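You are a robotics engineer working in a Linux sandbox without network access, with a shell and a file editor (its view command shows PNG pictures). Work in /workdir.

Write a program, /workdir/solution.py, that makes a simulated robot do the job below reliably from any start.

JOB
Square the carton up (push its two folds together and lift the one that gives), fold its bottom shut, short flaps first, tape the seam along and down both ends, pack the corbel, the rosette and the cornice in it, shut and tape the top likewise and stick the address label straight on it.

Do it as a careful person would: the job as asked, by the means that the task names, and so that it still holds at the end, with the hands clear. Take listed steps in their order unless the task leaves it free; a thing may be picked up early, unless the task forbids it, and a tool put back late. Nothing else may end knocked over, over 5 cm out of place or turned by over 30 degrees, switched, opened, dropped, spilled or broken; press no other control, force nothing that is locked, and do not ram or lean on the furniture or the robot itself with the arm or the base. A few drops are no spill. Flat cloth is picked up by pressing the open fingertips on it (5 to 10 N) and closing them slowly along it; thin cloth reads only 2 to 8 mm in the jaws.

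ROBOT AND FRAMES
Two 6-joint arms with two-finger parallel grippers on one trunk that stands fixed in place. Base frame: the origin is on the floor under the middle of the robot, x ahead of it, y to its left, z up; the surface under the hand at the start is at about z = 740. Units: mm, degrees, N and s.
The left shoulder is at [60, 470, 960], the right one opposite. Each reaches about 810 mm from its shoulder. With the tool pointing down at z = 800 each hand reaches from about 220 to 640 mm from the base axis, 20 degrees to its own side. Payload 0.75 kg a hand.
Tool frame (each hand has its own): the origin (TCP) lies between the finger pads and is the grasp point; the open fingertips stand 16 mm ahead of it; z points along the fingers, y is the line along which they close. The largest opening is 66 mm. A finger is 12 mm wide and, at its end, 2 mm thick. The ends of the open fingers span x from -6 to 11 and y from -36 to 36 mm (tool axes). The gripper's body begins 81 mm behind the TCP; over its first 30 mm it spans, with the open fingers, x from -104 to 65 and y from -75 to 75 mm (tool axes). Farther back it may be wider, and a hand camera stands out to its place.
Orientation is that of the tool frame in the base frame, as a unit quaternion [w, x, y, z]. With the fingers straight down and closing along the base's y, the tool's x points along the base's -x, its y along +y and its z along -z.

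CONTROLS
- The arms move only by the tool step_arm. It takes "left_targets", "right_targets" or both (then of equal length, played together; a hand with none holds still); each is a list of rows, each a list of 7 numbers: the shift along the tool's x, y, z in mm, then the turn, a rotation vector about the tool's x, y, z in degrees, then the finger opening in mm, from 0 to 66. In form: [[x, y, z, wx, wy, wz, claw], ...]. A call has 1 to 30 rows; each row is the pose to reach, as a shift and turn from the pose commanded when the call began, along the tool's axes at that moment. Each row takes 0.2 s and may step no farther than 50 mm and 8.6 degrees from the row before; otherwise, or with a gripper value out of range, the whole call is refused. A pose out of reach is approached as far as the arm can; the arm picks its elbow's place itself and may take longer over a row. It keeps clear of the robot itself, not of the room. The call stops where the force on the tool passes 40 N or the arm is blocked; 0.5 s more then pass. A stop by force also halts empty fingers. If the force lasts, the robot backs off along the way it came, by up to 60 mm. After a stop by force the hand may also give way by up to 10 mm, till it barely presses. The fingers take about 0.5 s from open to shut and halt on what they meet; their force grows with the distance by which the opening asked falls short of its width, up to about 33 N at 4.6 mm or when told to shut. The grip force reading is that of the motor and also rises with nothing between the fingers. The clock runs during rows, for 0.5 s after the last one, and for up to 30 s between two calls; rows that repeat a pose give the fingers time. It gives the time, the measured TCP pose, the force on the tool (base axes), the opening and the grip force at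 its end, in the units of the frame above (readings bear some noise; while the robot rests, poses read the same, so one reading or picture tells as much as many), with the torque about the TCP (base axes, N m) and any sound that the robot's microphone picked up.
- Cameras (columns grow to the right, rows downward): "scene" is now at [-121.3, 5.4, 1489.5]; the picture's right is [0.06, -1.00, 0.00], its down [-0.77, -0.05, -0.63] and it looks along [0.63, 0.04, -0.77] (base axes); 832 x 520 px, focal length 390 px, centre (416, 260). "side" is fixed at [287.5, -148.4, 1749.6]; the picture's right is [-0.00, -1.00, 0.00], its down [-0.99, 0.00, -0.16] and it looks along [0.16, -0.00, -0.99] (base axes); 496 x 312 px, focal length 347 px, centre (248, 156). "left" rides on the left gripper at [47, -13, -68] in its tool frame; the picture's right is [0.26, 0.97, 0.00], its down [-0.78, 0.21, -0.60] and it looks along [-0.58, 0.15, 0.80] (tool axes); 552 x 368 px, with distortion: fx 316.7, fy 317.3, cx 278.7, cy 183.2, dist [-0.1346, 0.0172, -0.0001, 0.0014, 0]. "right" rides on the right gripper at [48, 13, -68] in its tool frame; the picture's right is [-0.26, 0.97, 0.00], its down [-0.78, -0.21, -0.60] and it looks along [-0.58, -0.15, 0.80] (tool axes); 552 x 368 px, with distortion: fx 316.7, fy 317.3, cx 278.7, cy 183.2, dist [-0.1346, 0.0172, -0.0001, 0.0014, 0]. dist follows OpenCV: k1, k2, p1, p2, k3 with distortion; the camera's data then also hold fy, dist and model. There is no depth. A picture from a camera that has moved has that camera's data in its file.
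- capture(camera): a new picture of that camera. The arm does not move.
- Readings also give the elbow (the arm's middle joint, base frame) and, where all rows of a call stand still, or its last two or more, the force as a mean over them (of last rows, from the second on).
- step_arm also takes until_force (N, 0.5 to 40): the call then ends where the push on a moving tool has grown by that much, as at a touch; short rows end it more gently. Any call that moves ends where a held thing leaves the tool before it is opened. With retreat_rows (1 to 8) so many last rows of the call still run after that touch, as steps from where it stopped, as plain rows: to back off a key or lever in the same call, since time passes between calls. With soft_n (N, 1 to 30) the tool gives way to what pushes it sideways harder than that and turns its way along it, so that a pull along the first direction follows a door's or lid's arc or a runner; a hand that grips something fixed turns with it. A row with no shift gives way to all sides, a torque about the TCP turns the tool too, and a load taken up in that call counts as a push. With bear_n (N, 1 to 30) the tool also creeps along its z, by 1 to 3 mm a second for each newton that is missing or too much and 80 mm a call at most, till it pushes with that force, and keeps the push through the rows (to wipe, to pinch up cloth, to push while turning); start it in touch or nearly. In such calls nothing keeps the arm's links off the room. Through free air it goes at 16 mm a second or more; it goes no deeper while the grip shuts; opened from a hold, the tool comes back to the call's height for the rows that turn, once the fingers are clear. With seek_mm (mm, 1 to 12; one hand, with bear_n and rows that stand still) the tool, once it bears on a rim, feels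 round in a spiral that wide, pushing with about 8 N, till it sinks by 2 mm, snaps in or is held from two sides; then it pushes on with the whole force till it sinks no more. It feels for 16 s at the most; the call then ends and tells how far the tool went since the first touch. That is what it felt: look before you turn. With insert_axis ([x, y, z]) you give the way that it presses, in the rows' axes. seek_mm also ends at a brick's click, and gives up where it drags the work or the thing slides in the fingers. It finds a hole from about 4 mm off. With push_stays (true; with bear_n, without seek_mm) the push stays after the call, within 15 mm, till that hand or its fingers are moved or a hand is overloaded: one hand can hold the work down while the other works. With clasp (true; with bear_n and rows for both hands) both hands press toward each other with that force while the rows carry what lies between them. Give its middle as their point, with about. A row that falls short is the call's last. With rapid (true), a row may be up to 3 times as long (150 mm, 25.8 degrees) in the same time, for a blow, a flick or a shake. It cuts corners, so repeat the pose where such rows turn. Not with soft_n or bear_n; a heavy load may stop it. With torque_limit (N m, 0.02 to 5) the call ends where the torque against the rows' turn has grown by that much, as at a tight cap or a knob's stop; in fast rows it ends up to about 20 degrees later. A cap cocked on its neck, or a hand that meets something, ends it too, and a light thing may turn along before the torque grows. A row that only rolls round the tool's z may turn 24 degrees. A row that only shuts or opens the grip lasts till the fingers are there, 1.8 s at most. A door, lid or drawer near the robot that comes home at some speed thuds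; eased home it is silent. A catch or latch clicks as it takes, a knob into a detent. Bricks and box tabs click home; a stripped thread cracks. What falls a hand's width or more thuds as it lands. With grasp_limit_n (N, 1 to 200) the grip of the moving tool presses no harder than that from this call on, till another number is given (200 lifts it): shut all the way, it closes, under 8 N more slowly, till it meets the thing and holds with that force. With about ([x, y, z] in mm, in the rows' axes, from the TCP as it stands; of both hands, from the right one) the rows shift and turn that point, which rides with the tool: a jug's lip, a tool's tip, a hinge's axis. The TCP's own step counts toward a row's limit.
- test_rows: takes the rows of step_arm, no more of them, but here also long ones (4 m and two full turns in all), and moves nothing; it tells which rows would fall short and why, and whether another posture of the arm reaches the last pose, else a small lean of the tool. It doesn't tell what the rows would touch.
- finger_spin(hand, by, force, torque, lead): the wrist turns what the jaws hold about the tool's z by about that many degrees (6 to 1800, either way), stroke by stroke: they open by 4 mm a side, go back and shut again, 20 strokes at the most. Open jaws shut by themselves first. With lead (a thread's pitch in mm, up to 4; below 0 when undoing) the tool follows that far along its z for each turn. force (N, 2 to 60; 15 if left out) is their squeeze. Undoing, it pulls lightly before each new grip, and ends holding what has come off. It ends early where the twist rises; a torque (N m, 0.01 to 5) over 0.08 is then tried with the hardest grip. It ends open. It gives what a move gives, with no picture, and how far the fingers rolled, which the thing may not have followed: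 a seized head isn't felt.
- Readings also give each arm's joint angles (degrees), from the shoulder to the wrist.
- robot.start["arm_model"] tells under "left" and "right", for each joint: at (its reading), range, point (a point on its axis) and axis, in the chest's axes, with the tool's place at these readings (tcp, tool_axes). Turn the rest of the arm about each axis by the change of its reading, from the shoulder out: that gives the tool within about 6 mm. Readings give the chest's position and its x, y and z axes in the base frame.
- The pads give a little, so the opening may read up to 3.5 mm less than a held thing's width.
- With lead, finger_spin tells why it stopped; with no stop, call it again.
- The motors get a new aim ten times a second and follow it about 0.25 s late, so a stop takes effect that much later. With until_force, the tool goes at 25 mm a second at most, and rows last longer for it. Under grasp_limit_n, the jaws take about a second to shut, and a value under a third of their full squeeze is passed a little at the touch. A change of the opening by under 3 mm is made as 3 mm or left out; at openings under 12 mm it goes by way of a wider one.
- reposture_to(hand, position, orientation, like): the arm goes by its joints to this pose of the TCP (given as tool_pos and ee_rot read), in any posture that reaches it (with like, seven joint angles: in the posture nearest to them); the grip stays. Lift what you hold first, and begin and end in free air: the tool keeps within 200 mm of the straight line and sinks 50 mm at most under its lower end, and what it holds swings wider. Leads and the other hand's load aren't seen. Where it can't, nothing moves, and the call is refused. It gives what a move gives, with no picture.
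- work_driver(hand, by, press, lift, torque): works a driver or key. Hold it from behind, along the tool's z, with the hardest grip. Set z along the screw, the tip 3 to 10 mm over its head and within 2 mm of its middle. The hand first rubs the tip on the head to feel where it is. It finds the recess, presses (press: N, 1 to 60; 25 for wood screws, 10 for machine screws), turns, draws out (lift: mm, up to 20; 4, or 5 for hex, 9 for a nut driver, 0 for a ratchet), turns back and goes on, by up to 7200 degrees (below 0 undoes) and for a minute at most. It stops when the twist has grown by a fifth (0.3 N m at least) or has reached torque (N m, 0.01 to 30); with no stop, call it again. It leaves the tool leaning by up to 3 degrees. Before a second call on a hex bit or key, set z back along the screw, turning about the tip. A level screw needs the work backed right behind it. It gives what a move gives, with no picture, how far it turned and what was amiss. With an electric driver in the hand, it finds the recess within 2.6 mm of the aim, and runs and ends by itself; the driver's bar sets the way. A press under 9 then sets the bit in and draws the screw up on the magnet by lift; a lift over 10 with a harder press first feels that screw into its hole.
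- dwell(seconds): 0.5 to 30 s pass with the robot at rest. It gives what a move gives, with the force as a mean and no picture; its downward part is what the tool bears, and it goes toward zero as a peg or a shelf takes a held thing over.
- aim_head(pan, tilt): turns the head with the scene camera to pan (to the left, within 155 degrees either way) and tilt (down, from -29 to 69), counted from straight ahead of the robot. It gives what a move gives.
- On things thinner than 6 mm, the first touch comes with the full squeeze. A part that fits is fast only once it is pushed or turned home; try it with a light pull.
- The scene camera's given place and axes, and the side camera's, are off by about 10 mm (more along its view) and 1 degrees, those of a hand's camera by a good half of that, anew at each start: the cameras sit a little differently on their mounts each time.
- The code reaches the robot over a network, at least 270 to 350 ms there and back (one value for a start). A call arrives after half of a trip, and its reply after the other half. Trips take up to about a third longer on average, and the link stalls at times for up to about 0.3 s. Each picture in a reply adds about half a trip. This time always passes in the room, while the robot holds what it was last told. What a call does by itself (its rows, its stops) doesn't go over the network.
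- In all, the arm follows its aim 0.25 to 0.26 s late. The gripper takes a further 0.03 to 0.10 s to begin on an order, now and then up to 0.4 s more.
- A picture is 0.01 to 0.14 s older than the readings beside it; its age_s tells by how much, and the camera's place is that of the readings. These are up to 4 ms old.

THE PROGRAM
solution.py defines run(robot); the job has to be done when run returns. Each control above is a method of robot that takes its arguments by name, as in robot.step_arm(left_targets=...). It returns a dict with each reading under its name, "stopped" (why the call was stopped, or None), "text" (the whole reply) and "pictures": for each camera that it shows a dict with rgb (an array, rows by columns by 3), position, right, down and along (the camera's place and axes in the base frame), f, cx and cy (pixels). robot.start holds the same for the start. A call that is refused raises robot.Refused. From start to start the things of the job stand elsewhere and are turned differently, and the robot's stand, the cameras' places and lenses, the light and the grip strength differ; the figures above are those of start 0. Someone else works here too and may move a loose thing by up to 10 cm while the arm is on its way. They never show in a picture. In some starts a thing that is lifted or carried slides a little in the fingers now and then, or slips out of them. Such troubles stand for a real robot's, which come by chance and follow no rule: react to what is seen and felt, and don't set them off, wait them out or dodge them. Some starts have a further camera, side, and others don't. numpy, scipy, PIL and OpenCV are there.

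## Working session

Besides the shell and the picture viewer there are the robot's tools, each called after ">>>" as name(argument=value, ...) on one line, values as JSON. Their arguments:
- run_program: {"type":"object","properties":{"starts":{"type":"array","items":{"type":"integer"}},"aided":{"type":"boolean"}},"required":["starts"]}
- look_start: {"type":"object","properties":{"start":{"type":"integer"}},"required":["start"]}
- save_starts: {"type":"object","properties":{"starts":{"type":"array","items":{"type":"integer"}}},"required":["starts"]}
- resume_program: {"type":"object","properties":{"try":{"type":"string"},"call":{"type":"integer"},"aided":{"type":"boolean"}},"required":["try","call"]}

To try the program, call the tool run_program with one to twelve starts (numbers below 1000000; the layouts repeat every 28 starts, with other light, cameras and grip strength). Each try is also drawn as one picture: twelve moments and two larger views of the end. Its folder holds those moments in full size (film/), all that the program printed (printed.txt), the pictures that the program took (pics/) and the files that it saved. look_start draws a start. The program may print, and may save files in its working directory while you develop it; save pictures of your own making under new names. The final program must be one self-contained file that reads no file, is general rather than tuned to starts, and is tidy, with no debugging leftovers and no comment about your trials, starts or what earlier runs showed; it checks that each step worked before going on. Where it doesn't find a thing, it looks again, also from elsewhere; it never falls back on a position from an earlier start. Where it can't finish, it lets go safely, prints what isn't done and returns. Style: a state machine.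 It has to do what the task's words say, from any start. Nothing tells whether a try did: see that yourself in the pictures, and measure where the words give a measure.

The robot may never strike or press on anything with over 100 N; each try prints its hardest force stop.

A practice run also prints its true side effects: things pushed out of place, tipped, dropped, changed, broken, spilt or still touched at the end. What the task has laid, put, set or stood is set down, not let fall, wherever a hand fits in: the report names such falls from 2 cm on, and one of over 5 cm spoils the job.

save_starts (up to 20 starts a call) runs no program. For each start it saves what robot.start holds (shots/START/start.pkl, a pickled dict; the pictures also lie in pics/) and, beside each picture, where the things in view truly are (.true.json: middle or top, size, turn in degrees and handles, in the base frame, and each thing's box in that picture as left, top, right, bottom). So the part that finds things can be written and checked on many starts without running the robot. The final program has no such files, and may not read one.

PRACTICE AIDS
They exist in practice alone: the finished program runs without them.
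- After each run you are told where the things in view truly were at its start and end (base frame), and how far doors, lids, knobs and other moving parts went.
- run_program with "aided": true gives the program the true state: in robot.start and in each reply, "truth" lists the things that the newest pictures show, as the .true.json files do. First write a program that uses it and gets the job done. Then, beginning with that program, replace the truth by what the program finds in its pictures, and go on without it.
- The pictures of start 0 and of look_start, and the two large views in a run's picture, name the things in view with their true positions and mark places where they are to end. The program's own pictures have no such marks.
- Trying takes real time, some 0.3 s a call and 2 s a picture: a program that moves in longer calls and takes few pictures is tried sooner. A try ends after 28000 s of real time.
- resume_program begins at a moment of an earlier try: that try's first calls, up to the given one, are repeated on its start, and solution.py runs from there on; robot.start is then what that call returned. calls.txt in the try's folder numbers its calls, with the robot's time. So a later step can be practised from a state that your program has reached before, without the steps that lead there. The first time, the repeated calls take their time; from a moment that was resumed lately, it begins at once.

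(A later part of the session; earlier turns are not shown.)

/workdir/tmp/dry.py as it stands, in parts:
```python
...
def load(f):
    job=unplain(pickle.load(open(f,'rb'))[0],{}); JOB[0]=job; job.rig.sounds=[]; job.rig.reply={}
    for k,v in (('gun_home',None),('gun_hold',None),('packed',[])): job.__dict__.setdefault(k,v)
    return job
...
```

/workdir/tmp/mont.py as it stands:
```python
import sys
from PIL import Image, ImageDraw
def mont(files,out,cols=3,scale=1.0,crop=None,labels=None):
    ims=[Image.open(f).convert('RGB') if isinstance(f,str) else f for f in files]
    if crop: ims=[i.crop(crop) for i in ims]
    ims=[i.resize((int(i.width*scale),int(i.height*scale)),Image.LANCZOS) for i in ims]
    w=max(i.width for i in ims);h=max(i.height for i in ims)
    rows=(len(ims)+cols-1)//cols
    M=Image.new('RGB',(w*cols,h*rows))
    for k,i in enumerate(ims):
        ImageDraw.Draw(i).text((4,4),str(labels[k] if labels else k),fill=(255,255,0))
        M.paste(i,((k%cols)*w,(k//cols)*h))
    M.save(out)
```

```bash
cd /workdir; cat src/dev.py; cat lg.sh st.sh v.sh fm.sh; cat tmp/dry.py; cat src/kin.py | head -120
```

```text
import pickle, os, time, sys, glob, traceback
from PIL import Image, ImageDraw
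np.set_printoptions(precision=1, suppress=True, linewidth=200)
_LOG = open('log.txt', 'w')
def say(*a):
    print(*a, file=_LOG, flush=True)
def ints(v): return '(' + ' '.join(str(int(round(x))) for x in v) + ')'

class Spy:
    """Counts calls and keeps the newest truth."""
    def __init__(self, robot, n=0):
        self.r, self.n, self.start, self.Refused = robot, n, robot.start, robot.Refused
        self.truth = {}
        self.note(robot.start)
    def note(self, rep):
        for t in rep.get('truth') or []:
            self.truth[t['name']] = dict(t, n=self.n)
    def __getattr__(self, name):
        def f(**kw):
            self.n += 1
            rep = getattr(self.r, name)(**kw)
            self.note(rep)
            if 'bear_n' in kw: say('   bear', rep['text'].split('left joints allow')[-1][-330:].replace('\n', ' | '))
            if rep.get('stopped'): say('   STOP', self.n, [l[:95] for l in rep['text'].split('\n') if 'stopped' in l], where())
            for l in rep['text'].split('\n'):
                if 'sound' in l or 'heard' in l and 'rip' not in l or 'short' in l: say('   ', self.n, l[:200], where())
            return rep
        return f
def where():
    return ' '.join(f'{f.name}:{f.lineno}' for f in traceback.extract_stack() if JOB0 < f.lineno < JOB1 and f.filename == HERE and f.name != 'step')
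HERE = where.__code__.co_filename
_src = open(HERE).read().split('\n')
JOB0 = [i for i, l in enumerate(_src) if l.startswith('REST = ')][0]; JOB1 = [i for i, l in enumerate(_src) if l.startswith('import pickle, os')][0]

def carton_state(spy):
    t = spy.truth
    c = t.get('carton', {})
    s = f"c{ints(c.get('centre',[]))} y{c.get('yaw')} t{c.get('tilt')}{'' if c.get('n')==spy.n else '?'} "
    k = 'carton left wall'
    if k in t: s += f"L={t[k]['now']:.0f}{'' if t[k]['n']==spy.n else '?'} "
    for e in ('bottom', 'top'):
        s += e[0] + '['
        for w in ('left', 'right', 'front', 'back'):
            k = f'carton {w} {e} flap'
            s += (f"{t[k]['now']:.0f}{'' if t[k]['n']==spy.n else '?'} " if k in t else '- ')
        s = s[:-1] + '] '
    if 'address label' in t and LABELLOG: a=t['address label']; s=f"label{ints(a['centre'])} y{a['yaw']} t{a['tilt']} {a['foot_top_z']}{'' if a['n']==spy.n else '?'} "+s[:24]
    return s
LABELLOG=[]
def show(rig, tag, cams=('scene',)):
    for c in cams: rig.look(c)
    say(f'#{rig.robot.n} {tag}:', carton_state(rig.robot), '|', *[f"{h[0]} e{ints(a.at[:3,3]-a.want[:3,3])} F{ints(a.force)}" for h, a in rig.arms.items()])

def true_place(spy, name, T, shape):
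    t = spy.truth; key = {'gun': 'red tape gun', 'label': 'address label', 'address': 'address label'}.get(name, name)
    if key not in t: return None
    a = t[key]; old = '' if a['n'] == spy.n else '?'
    if name == 'carton':
        if shape is FLAT: return vec(*(vec(*a['centre'][:2]) + 75 * vec(*cs(a['yaw']))), 740), wrap(a['yaw'] + 90 - heading_of(T)), old
        b = t.get('carton back wall')
        if b is None: return None
        return (vec(*a['centre']) + b['centre']) / 2, wrap(a['yaw'] - heading_of(T), 180), old + ('' if b['n'] == spy.n else '?')
    if name == 'gun': G = gun_true(spy, T); return G[:3, 3], gap(G, T)[1], old
    return vec(*a['centre'][:2], a['foot_top_z'][0] + (key == 'address label')), wrap(a['yaw'] - heading_of(T), 90 if name == 'rosette' else 360), old

_fit, _spot, _glance = Eyes.fit, Eyes.spot, Eyes.glance
OV = {}
def fit_logged(self, name, *a):
    f = _fit(self, name, *a)
    if not a or f.quality > OV['fit'].quality + 0.05: OV['fit'] = f
    return f
def spot_logged(self, name, *a, **k):
    before = self.places[name]; ok = _spot(self, name, *a, **k); f = OV['fit']; T = self.places[name]; spy = self.rig.robot
    tr = true_place(spy, name, T, self.shapes[name])
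    if len(f.outline.local) > 5:
        say(f"  {spy.n} {self.source[0]} {name} {'ok' if ok else 'NO'} q{f.quality:.2f} n{f.count:.0f} at{ints(T[:3,3])} h{heading_of(T):.0f} tw{ints(f.twist)}" + (f" err{ints(T[:3,3]-tr[0])} {-tr[1]:.0f}{tr[2]}" if tr else '') + (' ' + carton_state(spy) if name == 'carton' and self.shapes[name] is not FLAT else ''))
        d = ImageDraw.Draw(OV['im']); o = f.outline
        o.place(T if ok else f.T); off, s, sh = f.view.edges(o, f.shape, 2)
        for p, k, e in zip(o.pixels + .5, s, off): d.rectangle([p[0]-.5, p[1]-.5, p[0]+.4, p[1]+.4], fill=((0, 255, 0) if ok else (255, 255, 0)) if k > .4 and abs(e) < 1.5 else (255, 0, 0))
        OV['im'].save(OV['name'], quality=90)
    return ok
def glance_logged(self, source):
    _glance(self, source)
    OV['im'] = Image.fromarray((255 * (self.view.camera.rgb / 255.) ** 0.7).astype(np.uint8)); OV['name'] = f'ov_{self.rig.robot.n:04d}_{source}.jpg'
    OV['im'].save(OV['name'], quality=90)
    pickle.dump((plain(self, {}), self.view.camera.__dict__, self.view.free > 0, self.rig.robot.truth), open(f'eye_{self.rig.robot.n:04d}.pkl', 'wb'))
Eyes.fit, Eyes.spot, Eyes.glance = fit_logged, spot_logged, glance_logged

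def plain(o, memo):
    for k, v in globals().items():
        if v is o and isinstance(o, (Shape, Solid)): return ('__global', k)
    if isinstance(o, dict): return {k: plain(v, memo) for k, v in o.items()}
    if isinstance(o, list): return [plain(v, memo) for v in o]
    if type(o).__name__ in ('Spy', 'View', 'Fake'): return None
    if type(o).__name__ in globals() and hasattr(o, '__dict__'):
        if id(o) in memo: return ('__ref', id(o))
        memo[id(o)] = 1
        return ('__obj', type(o).__name__, id(o), {k: plain(v, memo) for k, v in o.__dict__.items() if k != 'reply'})
    return o
def unplain(o, memo):
    if isinstance(o, dict): return {k: unplain(v, memo) for k, v in o.items()}
    if isinstance(o, list): return [unplain(v, memo) for v in o]
    if isinstance(o, tuple) and o and isinstance(o[0], str):
        if o[0] == '__global': return globals()[o[1]]
        if o[0] == '__ref': return memo[o[1]]
        if o[0] == '__obj':
            x = memo[o[2]] = object.__new__(globals()[o[1]]); x.__dict__.update(unplain(o[3], memo)); return x
    return o
def mark(job, name=None):
    n = job.rig.robot.n
    pickle.dump((plain(job, {}), job.rig.robot.truth), open(f'mark_{n:04d}.pkl', 'wb'))
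    say(f'== {n} t{job.rig.clock:.0f} {name or job.state}')
def resume(robot, spec=None):
    """Finds the mark that matches the moment at which the program is started."""
    st = robot.start; found = []
    for f in sorted(glob.glob(f'/workdir/runs/{spec or "*"}*/mark_0*.pkl'))[::-1]:
        p, truth = pickle.load(open(f, 'rb')); r = p[3]['rig'][3]
        if abs(r['clock'] - st['clock']) < 4 and all(np.abs(r[h][3]['reading'][:3, 3] - st[h + '_tool_pos']).max() < 1.0 for h in SIDE):
            found.append((abs(r['clock'] - st['clock']), -len(found), f, p, truth))
    _, _, f, p, truth = min(found, key=lambda x: (round(x[0], 1), -x[1]))
    job = unplain(p, {}); job.rig.robot = Spy(robot, int(f[-8:-4])); job.rig.robot.truth = {**truth, **job.rig.robot.truth}
    new = Job(Spy(robot))
    for a, b in ((job, new), (job.left, new.left), (job.right, new.right), (job.eyes, new.eyes), (job.ways, new.ways), (job.rig, new.rig)):
        for k, v in b.__dict__.items(): a.__dict__.setdefault(k, v)
    job.rig.read(st); say('resumed', f); return job
def drive(robot, until=None, spec=None, most=80, state=None):
    job = resume(robot, spec) if robot.start['clock'] > 1 else Job(Spy(robot))
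    JOBS[:] = [job]; job.state = state or job.state
    try:
        for _ in range(most):
            if job.state in (None, until) or not hasattr(job, job.state): break
            job.step(); job.rig.wait(0.5); mark(job)
    except Exception as e:
        say('TROUBLE', repr(e), ' '.join(f'{f.name}:{f.lineno}' for f in traceback.extract_tb(e.__traceback__)[2:]))
    say('bias', *[f'{h} {job.eyes.errors[h].round(1)}' for h in ('scene', 'left', 'right')], 'cpu', round(time.process_time()))
    return job
_take = Job.take
def take_logged(self, name, g):
    say('  take', name, g.hand, 'end', g.end, 'shift', g.shift, 'askew', g.askew, 'lean', g.lean, 'tilt', g.tilt); r = _take(self, name, g)
    say('  opening', self.rig.arms[g.hand].opening); return r
Job.take = take_logged
_touch = Rig.touch
def touch_logged(self, hand, T, push, *a, **k):
    r = _touch(self, hand, T, push, *a, **k); arm = self.arms[hand]
    say('  touch', self.robot.n, hand, r, 'at-T', ints(arm.at[:3, 3] - T[:3, 3]), 'tip', ints(tip_of(arm.at)), 'bias', ints(arm.bias), 'F', ints(arm.force)); return r
Rig.touch = touch_logged
def gun_true(spy, guess):
    from scipy.optimize import least_squares
    t = spy.truth['red tape gun']; c = vec(*t['centre']); d = vec(*t['handles'][0]) - c
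    def res(w):
        Rm = guess[:3, :3] @ from_rotvec(w); a = Rm[:, 0]
        return np.r_[Rm @ vec(-93.7, -17.7, 0) - d, 2 * (math.degrees(math.acos(np.clip(Rm[2, 2], -1, 1))) - t['tilt']),
                     2 * math.hypot(a[0], a[1]) * wrap(math.degrees(math.atan2(a[1], a[0])) - t['yaw']) * (abs(a[2]) < 0.9), 0.01 * w]
    return pose(c, guess[:3, :3] @ from_rotvec(least_squares(res, np.zeros(3)).x)) @ pose(vec(140.5, -49.5, 0))
def DEV_gun(job, rim, read, st):
    if not GUNLOG: return
    rig = job.rig; rig.look('scene'); R = job.right; hold = job.gun_hold; G = gun_true(rig.robot, R.at @ inv(hold)); k = inv(rim.T) @ G; g = inv(G) @ R.at
    say(f'   {rig.robot.n} want{ints(st)} true{ints(k[:3,3]-3*EZ)} read{ints(read)} psi{math.degrees(math.atan2(k[0,0],-k[2,0])):.0f} hold{ints(g[:3,3])}{ints(rotvec(g[:3,:3]@aim(180).T))} est{ints(rotvec(hold[:3,:3]@aim(180).T))}', ' '.join(rig.sounds), carton_state(rig.robot)[:22])
GUNLOG = []
TRACE = {}
JOBS = []
_move, _fingers = Rig.move, Rig.fingers
def traced(rig, hands, extra=''):
    names = [f.name for f in traceback.extract_stack()]
    cams = [c for k, c in TRACE.items() if k in names]
    if not cams or 'transit' in names or 'touch' in names or 'rest' in names: return
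    job = JOBS[0]; F = inv(job.rim().T) if 'carton' in job.eyes.places else np.eye(4)
    for c in cams[0]: rig.look(c)
    say(f'   {rig.robot.n}', where().split()[-1], extra, *[f"{h[0]} w{ints(apply(F, tip_of(rig.arms[h].want)))} e{ints(F[:3,:3] @ (tip_of(rig.arms[h].at)-tip_of(rig.arms[h].want)))} F{ints(F[:3,:3] @ rig.arms[h].force)} o{rig.arms[h].opening:.0f}" for h in hands], carton_state(rig.robot) if cams[0] else '')
def move_logged(self, left=None, right=None, *a, **k):
    r = _move(self, left, right, *a, **k); traced(self, [h for h, p in (('left', left), ('right', right)) if p is not None]); return r
def fingers_logged(self, hand, *a, **k):
    r = _fingers(self, hand, *a, **k); traced(self, [hand], f'op{r}'); return r
Rig.move, Rig.fingers = move_logged, fingers_logged
#!/bin/bash
# lg.sh RUN [from-call] [exclude regex]: terse logs of a run
cd /workdir; for d in $(ls -d runs/${1}*); do echo "#### $d"; awk -v f=${2:-0} 'f==0{p=1} /^== /{if($2>=f)p=1} p||/TROUBLE|STOP/' $d/log.txt | grep -Ev "${3:-zzzz}" | cut -c1-${W:-190}; tail -3 $d/printed.txt; done
#!/bin/bash
# st.sh N: last state and trouble of the newest N runs
cd /workdir; for d in $(ls -d runs/* | tail -${1:-6}); do echo "$d $(grep '^==' $d/log.txt | tail -1) stops:$(grep -c STOP $d/log.txt)"; grep -E "TROUBLE|^  *failed" $d/log.txt | cut -c1-${W:-200}; done
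#!/bin/bash
# v.sh [pattern] [cols] [scale] [first] [last] [crop]: log and montage of the newest run (OV=1: overlays)
cd /workdir/tmp; rm -f m1.png; R=${RUN:+$(ls -d ../runs/$RUN* | tail -1)}; R=${R:-$(ls -d ../runs/* | tail -1)}; [ -z "$Q" ] && { cat $R/log.txt | grep -v "${X:-zzzz}" | cut -c1-${W:-200}; tail -5 $R/printed.txt; }
python3 - "$R" "$@" <<'P'
import sys,glob,os,re
from PIL import Image
import numpy as np
from mont import mont
a=sys.argv[1:]+[None]*6
ov=os.environ.get('OV')
fs=[f for f in sorted(glob.glob(f'{a[0]}/ov_*.jpg' if ov else f'{a[0]}/pics/*.png')) if not os.path.basename(f).startswith('000_') and re.search(a[1] or '',os.path.basename(f))][int(a[4] or 0):int(a[5] or 999)]
ims=[]
for f in fs:
    im=Image.open(f).convert('RGB')
    if not ov: im=Image.fromarray((255*(np.array(im)/255.)**0.7).astype(np.uint8))
    if 'scene' in f: im=im.crop(eval(a[6]) if a[6] else (140,60,692,428))
    elif 'side' not in f: im=im.rotate(180)
    ims.append(im)
if ims: mont(ims,'m1.png',int(a[2] or 4),float(a[3] or 0.8),labels=[os.path.basename(f)[:-4] for f in fs])
P
#!/bin/bash
# fm.sh crop scale cols files...: montage of film frames or pictures
cd /workdir/tmp; python3 - "$@" <<'P'
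import sys,os
from PIL import Image
import numpy as np
from mont import mont
crop,scale,cols=eval(sys.argv[1]),float(sys.argv[2]),int(sys.argv[3]); ims=[]; fs=sys.argv[4:]
for f in fs:
    im=Image.open('/workdir/'+f).convert('RGB')
    if 'ov_' not in f: im=Image.fromarray((255*(np.array(im)/255.)**0.7).astype(np.uint8))
    im=im.rotate(180) if ('left' in f or 'right' in f) else im.crop(crop)
    ims.append(im)
w=max(i.width for i in ims); ims=[i.resize((w,int(i.height*w/i.width))) for i in ims]
mont(ims,'m1.png',cols,scale,labels=[f.split('start')[1].split('/')[0]+' '+os.path.basename(f)[:-4] for f in fs])
P
"""Kinematic dry run: exec this, then job=load(mark) or job=synth(...); run(job, state, until)."""
import pickle, traceback, sys, os
exec(open('/workdir/tmp/lib.py').read())
_s=open('/workdir/src/dev.py').read(); exec(_s[_s.index('def plain('):_s.index('def mark(')])
def ints(v): return '(' + ' '.join(str(int(round(x))) for x in v) + ')'
def DEV_gun(*a): pass
def DEV(*a,**k): pass
VERB=[1]; WORST={}
def here(): return ' '.join(f'{f.name}:{f.lineno}' for f in traceback.extract_stack() if f.filename=='<string>' and hasattr(Job,f.name) and f.name!='step')
def send(self, rows, options):
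    info=[]
    for h,r in rows.items():
        a=self.arms[h]; st=0; q4=999; mg=999
        for T in r:
            a.order(T); st=max(st,stretch(a,T)); q4=min(q4,a.q_want[4]); mg=min(mg,margin(a.q_want))
        a.reading=a.as_read(a.want); a.at=a.want if not(a.push@JOB[0].rim().vector(1,0,0)<-4.9 and a.load==3 and apply(inv(JOB[0].rim().T)@a.want,a.point)[2]>10) else shifted(a.want,JOB[0].rim().vector(-25,0,0)); a.at=raised(a.at,-12) if a.load==3 and a.push[2]<-4 and apply(inv(JOB[0].rim().T)@a.want,a.point)[0]<-112 else a.at; a.q=a.q_want.copy(); a.told=a.reading; a.opening=a.grip if a.grip else (a.opening if a.load else 0)
        info.append((h,r,st,q4,mg))
    for h,r,st,q4,mg in info:
        a=self.arms[h]; pts=np.vstack([BODY,fingers_at(a.grip),a.cargo])
        o=clearance(np.array([apply(T,pts) for T in (r if len(rows)==1 else r[-1:])]),arm_solids(self.other(h),0.0)).min()
        c=clearance(np.array([apply(T,BODY) for T in r]),JOB[0].eyes.blockers()+[block((JOB[0].ways.edge,1100),(-800,800),(500,TABLE))]).min()
        bad=st>592 or q4<18 or mg<4 or o<12 or c<5
        if VERB[0]>1 or bad and VERB[0]: print('  ','!' if bad else ' ',h[0],len(r),'tip',ints(tip_of(a.want)),f'st{st:.0f} q4 {q4:.0f} m{mg:.0f} other{o:.0f} body{c:.0f}',here())
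    self.clock+=0.2*len(r)+0.9; self.sounds+=['rip']; self.reply={'stopped':None,'text':''}
Rig.send=send
def fingers(self,hand,opening,**k):
    a=self.arms[hand]; a.grip=opening; a.opening=opening or (46.5 if JOB[0].state in ('pack','clear_table') else WIDE[0]); return a.opening
WIDE=[24]
Rig.fingers=fingers; Rig.wait=lambda *a:None
def touch(self,hand,T,push,reach=12): self.arms[hand].push=np.asarray(push,float); self.move(**{hand:T}); return True
Rig.touch=touch
Eyes.glance=lambda self,s:None; Eyes.spot=lambda *a,**k:True
JOB=[None]
Rig.settle=lambda *a,**k:None
def load(f):
    job=unplain(pickle.load(open(f,'rb'))[0],{}); JOB[0]=job; job.rig.sounds=[]; job.rig.reply={}
    for k,v in (('gun_home',None),('gun_hold',None),('packed',[])): job.__dict__.setdefault(k,v)
    return job
def run(job,until=None,most=30):
    for _ in range(most):
        if job.state in (None,until) or not hasattr(job,job.state): break
        t=job.rig.clock; s=job.state
        try: job.state=getattr(job,job.state)()
        except Trouble as e: print('TROUBLE',e,[f'{f.name}:{f.lineno}' for f in traceback.extract_tb(e.__traceback__)[1:]]); return False
        if VERB[0]: print('==',s,f'{job.rig.clock-t:.0f}s')
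    return True
import itertools
import math

import cv2
import numpy as np
from scipy.spatial.transform import Rotation

EX, EY, EZ = np.eye(3)
DOWN = np.diag([-1.0, 1.0, -1.0])
SIDE = {"left": 1.0, "right": -1.0}
UPPER, FORE, HAND = math.hypot(300.0, 60.0), 300.0, 199.7
CRANK = math.atan2(60.0, 300.0)
LIMITS = np.array([[-175, 175], [-104, 70], [2, 178], [-175, 175], [-105, 126], [-175, 175]], float)


def vec(*a):
    return np.array(a, float)


def unit(v):
    return np.asarray(v, float) / np.linalg.norm(v)


def turn(axis, degrees):
    return Rotation.from_rotvec(unit(axis) * math.radians(degrees)).as_matrix()


def rotvec(R):
    return np.degrees(Rotation.from_matrix(R).as_rotvec())


def from_rotvec(w):
    return Rotation.from_rotvec(np.radians(w)).as_matrix()


def pose(p, R=None):
    T = np.eye(4)
    T[:3, 3] = p
    if R is not None:
        T[:3, :3] = R
    return T


def inv(T):
    return pose(-T[:3, :3].T @ T[:3, 3], T[:3, :3].T)


def apply(T, p):
    return np.asarray(p, float) @ T[:3, :3].T + T[:3, 3]


def shifted(T, d):
    return pose(T[:3, 3] + d, T[:3, :3])


def nudged(T, twist):
    """A pose shifted, and turned about its origin, along the base's axes."""
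    return pose(T[:3, 3] + twist[:3], from_rotvec(twist[3:]) @ T[:3, :3])


def blend(A, B, s):
    w = rotvec(A[:3, :3].T @ B[:3, :3])
    return pose(A[:3, 3] * (1 - s) + B[:3, 3] * s, A[:3, :3] @ from_rotvec(w * s))


def gap(A, B):
    return np.linalg.norm(A[:3, 3] - B[:3, 3]), np.linalg.norm(rotvec(A[:3, :3].T @ B[:3, :3]))


def wrap(a, period=360.0):
    return (a + period / 2) % period - period / 2


def aim(heading=0.0, lean=0.0, roll=0.0):
    """Tool axes: fingers lean from straight down toward the heading, then roll about themselves."""
    return turn(EZ, heading) @ turn(EY, -lean) @ DOWN @ turn(EZ, roll)


def quat(R):
    x, y, z, w = Rotation.from_matrix(R).as_quat()
    return [float(w), float(x), float(y), float(z)]


def from_quat(q):
    return Rotation.from_quat([q[1], q[2], q[3], q[0]]).as_matrix()


def shoulder(hand):
    return vec(60.0, 470.0 * SIDE[hand], 960.0)


def forward(hand, q):
    """The tool's pose, and a point and the axis of each joint."""
    s = SIDE[hand]
    root = shoulder(hand)
    R1 = turn(EZ, -s * q[0])
    a = math.radians(q[1]) + CRANK
    elbow = root + R1 @ vec(math.sin(a), 0, math.cos(a)) * UPPER
    R3 = R1 @ turn(EY, q[1] + q[2] - 90.0)
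    wrist = elbow + R3[:, 0] * FORE
    R4 = R3 @ turn(EX, -s * q[3])
    R5 = R4 @ turn(EY, q[4])
    R6 = R5 @ turn(EX, -s * q[5]) @ turn(EY, 90.0)
    points = np.array([root, root, elbow, wrist, wrist, wrist])
    axes = np.array([-s * EZ, R1[:, 1], R1[:, 1], -s * R3[:, 0], R4[:, 1], -s * R5[:, 0]])
    return pose(wrist + R6[:, 2] * HAND, R6), points, axes


def jacobian(hand, q, point=(0.0, 0.0, 0.0)):
    T, points, axes = forward(hand, q)
    return np.vstack([np.cross(axes, apply(T, point) - points).T / 1000.0, axes.T])


def inverse(hand, T, near=None):
    """Joint angles for a pose, with the wrist nearest to the given ones; None out of reach."""
    s = SIDE[hand]
    w = T[:3, 3] - T[:3, 2] * HAND - shoulder(hand)
    r, d = math.hypot(w[0], w[1]), np.linalg.norm(w)
    if not 30.0 < d < UPPER + FORE - 0.5:
        return None
```

```bash
cd /workdir; ./st.sh 6; grep -E "^==" runs/080_start0/log.txt; W=170 ./lg.sh 080_start4 230 bear | tail -40
```

```text
runs/080_start0 == 255 t512 tape_bottom stops:1
TROUBLE Trouble('there is no free way for the right hand') tape_bottom:1787 tape:1769 put_gun_back:1775 transit:1151
runs/080_start1 == 84 t170 clear_table stops:0
TROUBLE Trouble('the cornice is out of reach') clear_table:1378 draw_near:1348
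runs/080_start22 == 147 t314 stand_up stops:0
TROUBLE Trouble('the right hand cannot reach [483. -30. 964.]') stand_up:1507 go:778 move_logged:2159 move:716 check:635
runs/080_start3 == 103 t211 square_up stops:1
TROUBLE Trouble('a move was stopped (stopped in row 4 (left hand): the force on the tool passed its limit at 40 N (the readings are from after the stop))') square_up:1428 move_logged:2159 move:728
runs/080_start4 == 236 t460 tape_bottom stops:3
TROUBLE Trouble('the roller does not come over the edge') tape_bottom:1787 tape:1753 over_edge:1731
runs/080_start7 == 100 t210 square_up stops:0
TROUBLE Trouble('the carton has not opened') square_up:1454
== 13 t35 clear_table
== 33 t73 clear_table
== 56 t116 clear_table
== 70 t147 clear_table
== 85 t181 clear_table
== 105 t213 clear_table
== 106 t214 lay_out
== 119 t250 lay_out
== 124 t264 square_up
== 155 t320 wedge
== 168 t352 stand_up
== 188 t389 crease_first
== 208 t434 crease_second
== 224 t460 fold_bottom
== 255 t512 tape_bottom
#### runs/080_start4
   STOP 124 ['stopped in row 3 (right hand): the force on the tool passed its limit at 40 N (the readings are'] square_up:1435
   STOP 173 ['stopped in row 2 (left hand): the held thing left the tool; the commanded pose is now the measu'] crease_first:1568 crease:1559
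   STOP 192 ['stopped in row 2 (left hand): the held thing left the tool; the commanded pose is now the measu'] crease_second:1574 crease:1559
== 236 t460 tape_bottom
  239 r gun ok q0.67 n111 at(540 -620 769) h1 tw(-3 7 2 1 0 1) err(3 3 0) -0
  255 s carton ok q0.69 n107 at(371 -138 865) h-38 tw(0 -1 1 0 0 0) err(1 2 1) -0 c(420 -81 864) y142.0 t90 L=88? b[91 94 90 90] t[0? 0 -4 6] 
  255 s gun ok q0.74 n83 at(471 -231 935) h149 tw(-19 0 -2 -2 6 -2) err(0 1 3) -1
  256 l carton ok q0.61 n48 at(372 -138 865) h-38 tw(3 2 2 -1 0 1) err(2 2 1) -0 c(420 -81 864) y142.0 t90 L=88? b[91 94 90 90] t[0? 0 -4 6] 
  256 l gun ok q0.73 n58 at(476 -232 932) h148 tw(6 -1 -2 -1 -1 0) err(5 0 0) -1
  261 s carton ok q0.67 n102 at(372 -138 865) h-38 tw(-1 0 0 0 0 0) err(2 2 1) -0 c(420 -81 864) y142.0 t90 L=88? b[91 94 90 90] t[0? 0 -4 6] 
  261 s gun ok q0.64 n63 at(463 -218 893) h143 tw(-4 -3 -4 -1 0 1) err(0 1 1) -1
  262 l carton ok q0.54 n42 at(373 -138 866) h-38 tw(2 1 2 -1 0 1) err(3 2 2) -0 c(420 -81 864) y142.0 t90 L=88? b[91 94 90 90] t[0? 0 -4 6] 
  262 l gun ok q0.72 n70 at(464 -217 893) h142 tw(1 3 0 0 0 0) err(2 2 1) -1
  269 s carton ok q0.68 n100 at(373 -138 865) h-38 tw(-1 0 -1 0 0 0) err(3 1 1) -0 c(420 -81 864) y142.0 t90 L=88? b[91 94 90 90] t[0? 0 -4 6] 
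  269 s gun ok q0.66 n69 at(443 -203 927) h11 tw(2 -1 -1 0 -1 0) err(5 -5 -3) -4
  270 l carton NO q0.47 n31 at(373 -138 866) h-38 tw(2 1 1 -1 0 1) err(3 1 2) -0 c(420 -81 864) y142.0 t90 L=88? b[91 94 90 90] t[0? 0 -4 6] 
  270 l gun ok q0.68 n56 at(443 -202 928) h13 tw(1 4 5 -1 0 0) err(4 -4 -3) -4
  touch 284 left True at-T (0 0 -6) tip (362 -64 920) bias (2 0 0 0 -1 -4) F (-2 2 14)
TROUBLE Trouble('the roller does not come over the edge') tape_bottom:1787 tape:1753 over_edge:1731
bias scene [ 4.4 -3.7  4.4 -0.5  0.3  0.2] left [ 3.   1.7  2.9 -0.2 -1.1 -4.2] right [ 0.7  0.9  1.7 -0.8 -1.7  2. ] cpu 29
```

```bash
cd /workdir; W=170 ./lg.sh 080_start0 230 bear | tail -32
```

```text
#### runs/080_start0
   STOP 215 ['stopped in row 2 (left hand): the held thing left the tool; the commanded pose is now the measu'] crease_second:1574 crease:1559
== 255 t512 tape_bottom
  258 r gun ok q0.78 n102 at(588 -615 769) h2 tw(1 1 0 -1 -2 0) err(-2 0 0) -0
  274 s carton ok q0.77 n114 at(372 -136 864) h-39 tw(0 -1 0 0 0 0) err(-2 -1 0) -1 c(424 -77 864) y142.0 t90 L=88? b[91 92 90 90] t[0? -0 -2 4] 
  274 s gun ok q0.74 n79 at(485 -210 938) h134 tw(-7 19 1 5 2 -3) err(-7 0 7) -3
  275 l carton ok q0.56 n54 at(374 -135 865) h-39 tw(1 3 0 1 1 0) err(0 0 1) -1 c(424 -77 864) y142.0 t90 L=88? b[91 92 90 90] t[0? -0 -2 4] 
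  275 l gun ok q0.57 n53 at(491 -211 931) h132 tw(6 -1 -7 -1 -2 -2) err(-1 -1 0) -1
  281 s carton ok q0.70 n105 at(374 -136 865) h-38 tw(-1 -1 0 0 0 0) err(0 -1 1) -0 c(424 -77 864) y142.0 t90 L=88? b[91 92 90 90] t[0? -0 -2 4] 
  281 s gun ok q0.77 n63 at(466 -215 878) h144 tw(-2 -1 -2 -1 0 1) err(-4 -4 2) -2
  282 l carton ok q0.50 n48 at(374 -136 865) h-38 tw(0 2 0 1 1 0) err(0 -1 1) -0 c(424 -77 864) y142.0 t90 L=88? b[91 92 90 90] t[0? -0 -2 4] 
  282 l gun ok q0.73 n62 at(460 -208 877) h143 tw(-6 7 0 1 -1 0) err(-8 3 1) -1
  290 s carton ok q0.75 n108 at(374 -136 865) h-38 tw(-1 0 0 0 0 0) err(-1 -2 1) -0 c(425 -76 864) y142.0 t90 L=88? b[91 92 90 90] t[0? -0 -2 3] 
  290 s gun ok q0.65 n62 at(443 -193 927) h100 tw(-3 4 -1 1 1 -1) err(-3 -5 0) -3
  291 l carton NO q0.43 n37 at(374 -136 865) h-38 tw(0 2 -1 0 1 0) err(0 -1 1) -0 c(425 -77 864) y142.0 t90 L=88? b[91 92 90 90] t[0? -0 -2 3] 
  291 l gun ok q0.61 n43 at(443 -192 927) h95 tw(1 2 -2 1 0 -1) err(-2 -5 0) -3
  touch 299 left True at-T (0 -1 3) tip (364 -62 929) bias (-1 -3 5 1 -1 0) F (0 -1 13)
  312 s carton ok q0.72 n110 at(374 -136 865) h-38 tw(0 1 0 0 0 0) err(-1 -3 1) -0 c(425 -75 864) y142.0 t90 L=87 b[91 92 90 90] t[0? -0 -1 2?] 
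  312 s gun ok q0.52 n36 at(266 -59 894) h-36 tw(-4 -7 -4 -1 3 -2) err(0 -2 -6) -2
  313 l carton NO q0.32 n29 at(373 -136 865) h-38 tw(2 -2 -1 0 -1 0) err(-2 -2 1) -0 c(425 -75 864) y142.0 t90 L=87 b[91 92 90 90] t[0? -0 -1 2?] 
  313 l gun NO q0.72 n4 at(266 -59 894) h-36 tw(2 -2 0 0 0 0) err(0 -1 -6) -2
    319 heard: snap tape_bottom:1787 tape:1765 roll:1697
TROUBLE Trouble('there is no free way for the right hand') tape_bottom:1787 tape:1769 put_gun_back:1775 transit:1151
bias scene [-0.2 -6.3 -2.1 -0.  -0.4  0.5] left [-1.5 -1.1  4.   0.9 -1.2 -0.1] right [-0.1 -3.  -1.1 -0.3 -0.1  1.7] cpu 44
```

```bash
cd /workdir; ls runs/080_start4 | grep -v -E "^(ov_|eye_|mark_)"; ls runs/080_start4/film; tail -32 runs/080_start4/calls.txt | cut -c1-150; cat runs/080_start4/printed.txt | tail -20 | cut -c1-300
```

```text
calls.txt
film
film.png
log.txt
pics
printed.txt
solution.py
00_0s.png
01_32s.png
02_68s.png
03_93s.png
04_138s.png
05_188s.png
06_257s.png
07_328s.png
08_421s.png
09_484s.png
10_524s.png
11_590s.png
273 531.2 s step_arm
274 533.1 s step_arm
275 534.7 s step_arm
276 538.0 s step_arm
277 539.2 s step_arm
278 540.4 s step_arm
279 541.6 s step_arm
280 543.2 s step_arm
281 544.5 s step_arm
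282 545.7 s step_arm
283 546.9 s step_arm
284 548.1 s step_arm
285 549.4 s step_arm
286 550.8 s step_arm
287 554.0 s step_arm
288 557.5 s step_arm
289 560.7 s step_arm
290 562.2 s step_arm
291 564.8 s step_arm
292 566.2 s step_arm
293 568.8 s step_arm
294 571.6 s step_arm
295 574.4 s step_arm
296 577.2 s step_arm
297 579.9 s step_arm
298 581.3 s step_arm
299 582.9 s step_arm
300 584.3 s step_arm
301 585.7 s step_arm
302 587.2 s step_arm
303 588.6 s step_arm
304 590.0 s step_arm
```

```bash
cd /workdir; ./fm.sh "(200,80,760,440)" 0.9 3 runs/080_start4/film/10_524s.png runs/080_start4/film/11_590s.png runs/080_start0/film/11*.png runs/080_start7/film/11*.png runs/080_start7/film/10*.png runs/080_start22/film/11*.png; python3 -c "
from PIL import Image
print(Image.open('/workdir/runs/080_start4/film/11_590s.png').size, Image.open('/workdir/runs/080_start4/film.png').size)"
```

```text
(640, 400) (1280, 1000)
```

View /workdir/tmp/m1.png

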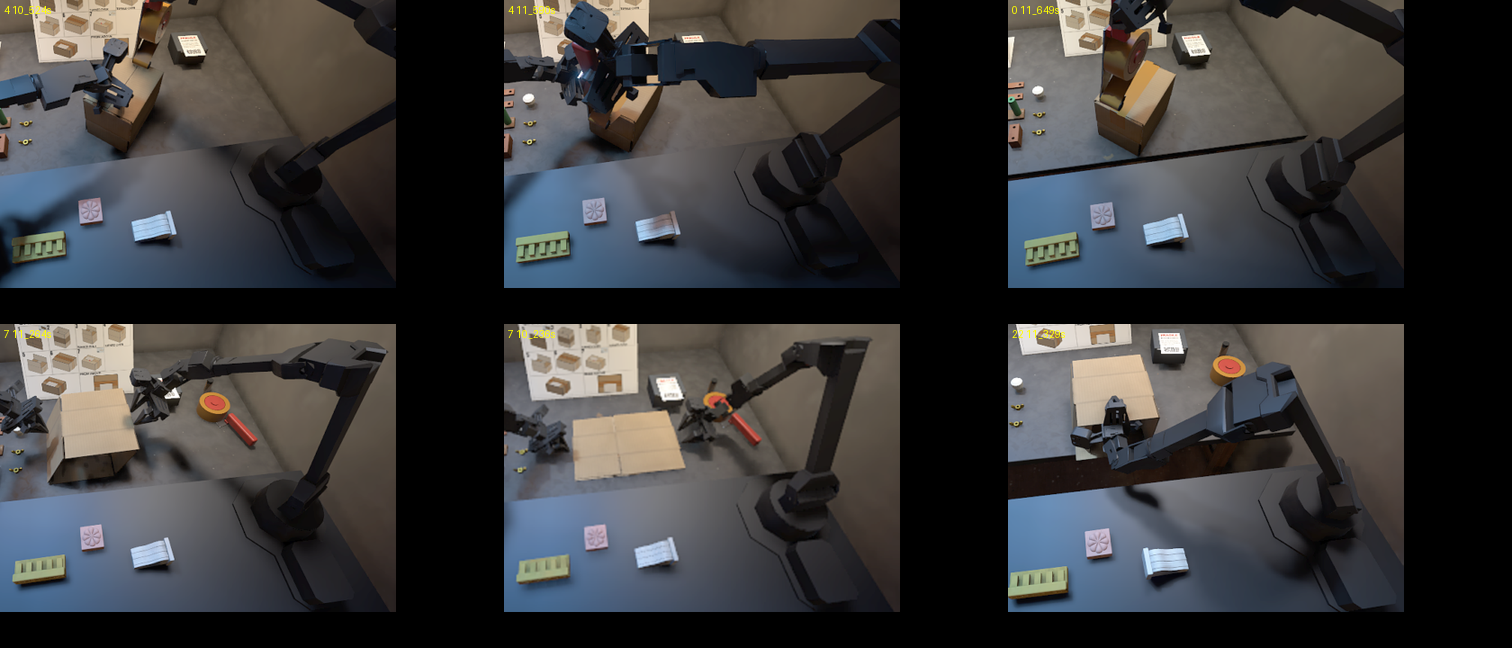

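```bash
cd /workdir; ls shots | tr '\n' ' '; ls shots/7 shots/7/pics; cat tmp/lib.py; cat tmp/sub.py; python3 - <<'E'
import json
for t in json.load(open('/workdir/shots/7/pics/000_scene.true.json')):
    if isinstance(t,dict): print({k:v for k,v in t.items() if k not in('box',)}) if t['name'] in ('carton','red tape gun','address label','corbel') or 'feeder' in t['name'] else print(t['name'],t.get('centre'),end='; ')
    else: print(t)
E
W=200 ./lg.sh 080_start7 80 bear; sed -n 120,170p src/kin.py
```

```text
0 1 10 11 12 13 14 15 16 17 18 19 2 20 21 22 23 24 25 26 27 3 4 5 6 7 8 9 shots/7:
pics
start.pkl

shots/7/pics:
000_left.json
000_left.png
000_left.true.json
000_right.json
000_right.png
000_right.true.json
000_scene.json
000_scene.png
000_scene.true.json
000_side.json
000_side.png
000_side.true.json
exec(''.join(open(f'/workdir/src/{n}.py').read() for n in 'kin cam space fit shapes rig eyes ways job job2 job3'.split()))
np.set_printoptions(precision=0, suppress=True, linewidth=200)
def sub(f,a,b,c=1):
    f='/workdir/src/'+f+'.py'; s=open(f).read()
    assert s.count(a)>=1 and (c==0 or s.count(a)==1),(f,s.count(a),a)
    open(f,'w').write(s.replace(a,b))
time_s
things
#### runs/080_start7
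== 84 t165 clear_table
== 85 t167 lay_out
  87 s carton ok q0.88 n131 at(398 -189 740) h0 tw(1 0 0 0 0 0) err(-3 -2 0) -1
  87 s gun ok q0.69 n56 at(603 -509 769) h16 tw(0 0 0 0 0 0) err(-9 -3 0) -1
  87 s label ok q0.85 n46 at(557 -311 815) h-91 tw(-1 0 0 0 0 0) err(-9 -2 0) -2
== 95 t196 lay_out
  99 s carton ok q0.87 n129 at(388 -123 740) h-1 tw(5 -13 0 0 0 -1) err(-2 -1 0) -1
  99 s gun ok q0.69 n56 at(603 -509 769) h16 tw(0 0 0 0 0 0) err(-9 -3 0) -1
  99 s label ok q0.86 n46 at(557 -311 815) h-91 tw(0 1 0 0 0 0) err(-9 -2 0) -2
== 100 t210 square_up
  103 l carton ok q0.67 n38 at(387 -124 740) h-0 tw(-4 -4 2 0 0 0) err(-3 -2 0) -0
  108 r carton ok q0.67 n145 at(386 -123 740) h-1 tw(-11 6 -6 -2 2 0) err(-4 -1 0) -1
  touch 114 left True at-T (-2 2 3) tip (387 72 746) bias (0 1 5 0 0 -4) F (-12 15 19)
  touch 117 right True at-T (7 7 0) tip (390 -310 746) bias (1 -7 3 3 1 -2) F (0 0 4)
  130 s carton NO q0.41 n84 at(391 -46 817) h-90 tw(-9 4 -3 0 0 2) err(2 -39 6) -2 c(388 26 742) y-88.0 t0 L=63 b[0 0 0? 0] t[0 -0 0? 0] 
TROUBLE Trouble('the carton has not opened') square_up:1454
bias scene [  1.8  -8.5 -16.9  -0.2  -0.5  -0.3] left [-2.2 -0.9  5.2  0.  -0.1 -4. ] right [-2.2 -2.6  2.6  2.1  1.6 -1.4] cpu 17
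        return None
    q0 = -s * math.degrees(math.atan2(w[1], w[0]))
    q1 = math.degrees(math.atan2(r, w[2]) - math.acos((UPPER ** 2 + d * d - FORE ** 2) / (2 * UPPER * d)) - CRANK)
    q2 = math.degrees(math.acos((d * d - UPPER ** 2 - FORE ** 2) / (2 * UPPER * FORE)) + CRANK)
    M = (turn(EZ, -s * q0) @ turn(EY, q1 + q2 - 90.0)).T @ T[:3, :3] @ turn(EY, -90.0)
    b = math.degrees(math.acos(np.clip(M[0, 0], -1, 1)))
    a, c = math.degrees(math.atan2(M[1, 0], -M[2, 0])), math.degrees(math.atan2(M[0, 1], M[0, 2]))
    options = [vec(q0, q1, q2, -s * a, b, -s * c), vec(q0, q1, q2, wrap(-s * a + 180), -b, wrap(-s * c + 180))]
    if near is None:
        return min(options, key=lambda q: abs(q[3]) + 0.5 * abs(q[5]))
    for q in options:
        q[[3, 5]] = near[[3, 5]] + wrap(q[[3, 5]] - near[[3, 5]])
    return min(options, key=lambda q: np.abs(q - near).sum())


def posture(hand, T):
    """Joint angles for a pose; the wrist is always bent the same way, so that it never passes through straight."""
    q = inverse(hand, T)
    if q is not None and q[4] < 0:
        q[3:] = wrap(q[3] + 180), -q[4], wrap(q[5] + 180)
    return q


def margin(q):
    """Degrees by which the joints stay inside their ranges."""
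    return -90.0 if q is None else float(min((q - LIMITS[:, 0]).min(), (LIMITS[:, 1] - q).min()))


def follow(hand, path, q):
    """The least margin from the joints' limits and from a straight wrist along a path, and the angles on it."""
    least, angles = 180.0, [q]
    for T in path:
        q = inverse(hand, T, q)
        if q is None or np.abs(q - angles[-1]).max() > 60 or q[4] * angles[-1][4] < 0:
            return -90.0, angles
        least = min(least, margin(q), abs(q[4]) - 10.0)
        angles.append(q)
    return least, angles


def dense(path, step=20.0, twist=6.0):
    """The poses along a path, without its first."""
    poses = []
    for A, B in zip(path, path[1:]):
        d, a = gap(A, B)
        poses += [blend(A, B, s) for s in np.linspace(0, 1, max(1, math.ceil(max(d / step, a / twist))) + 1)[1:]]
    return poses
```

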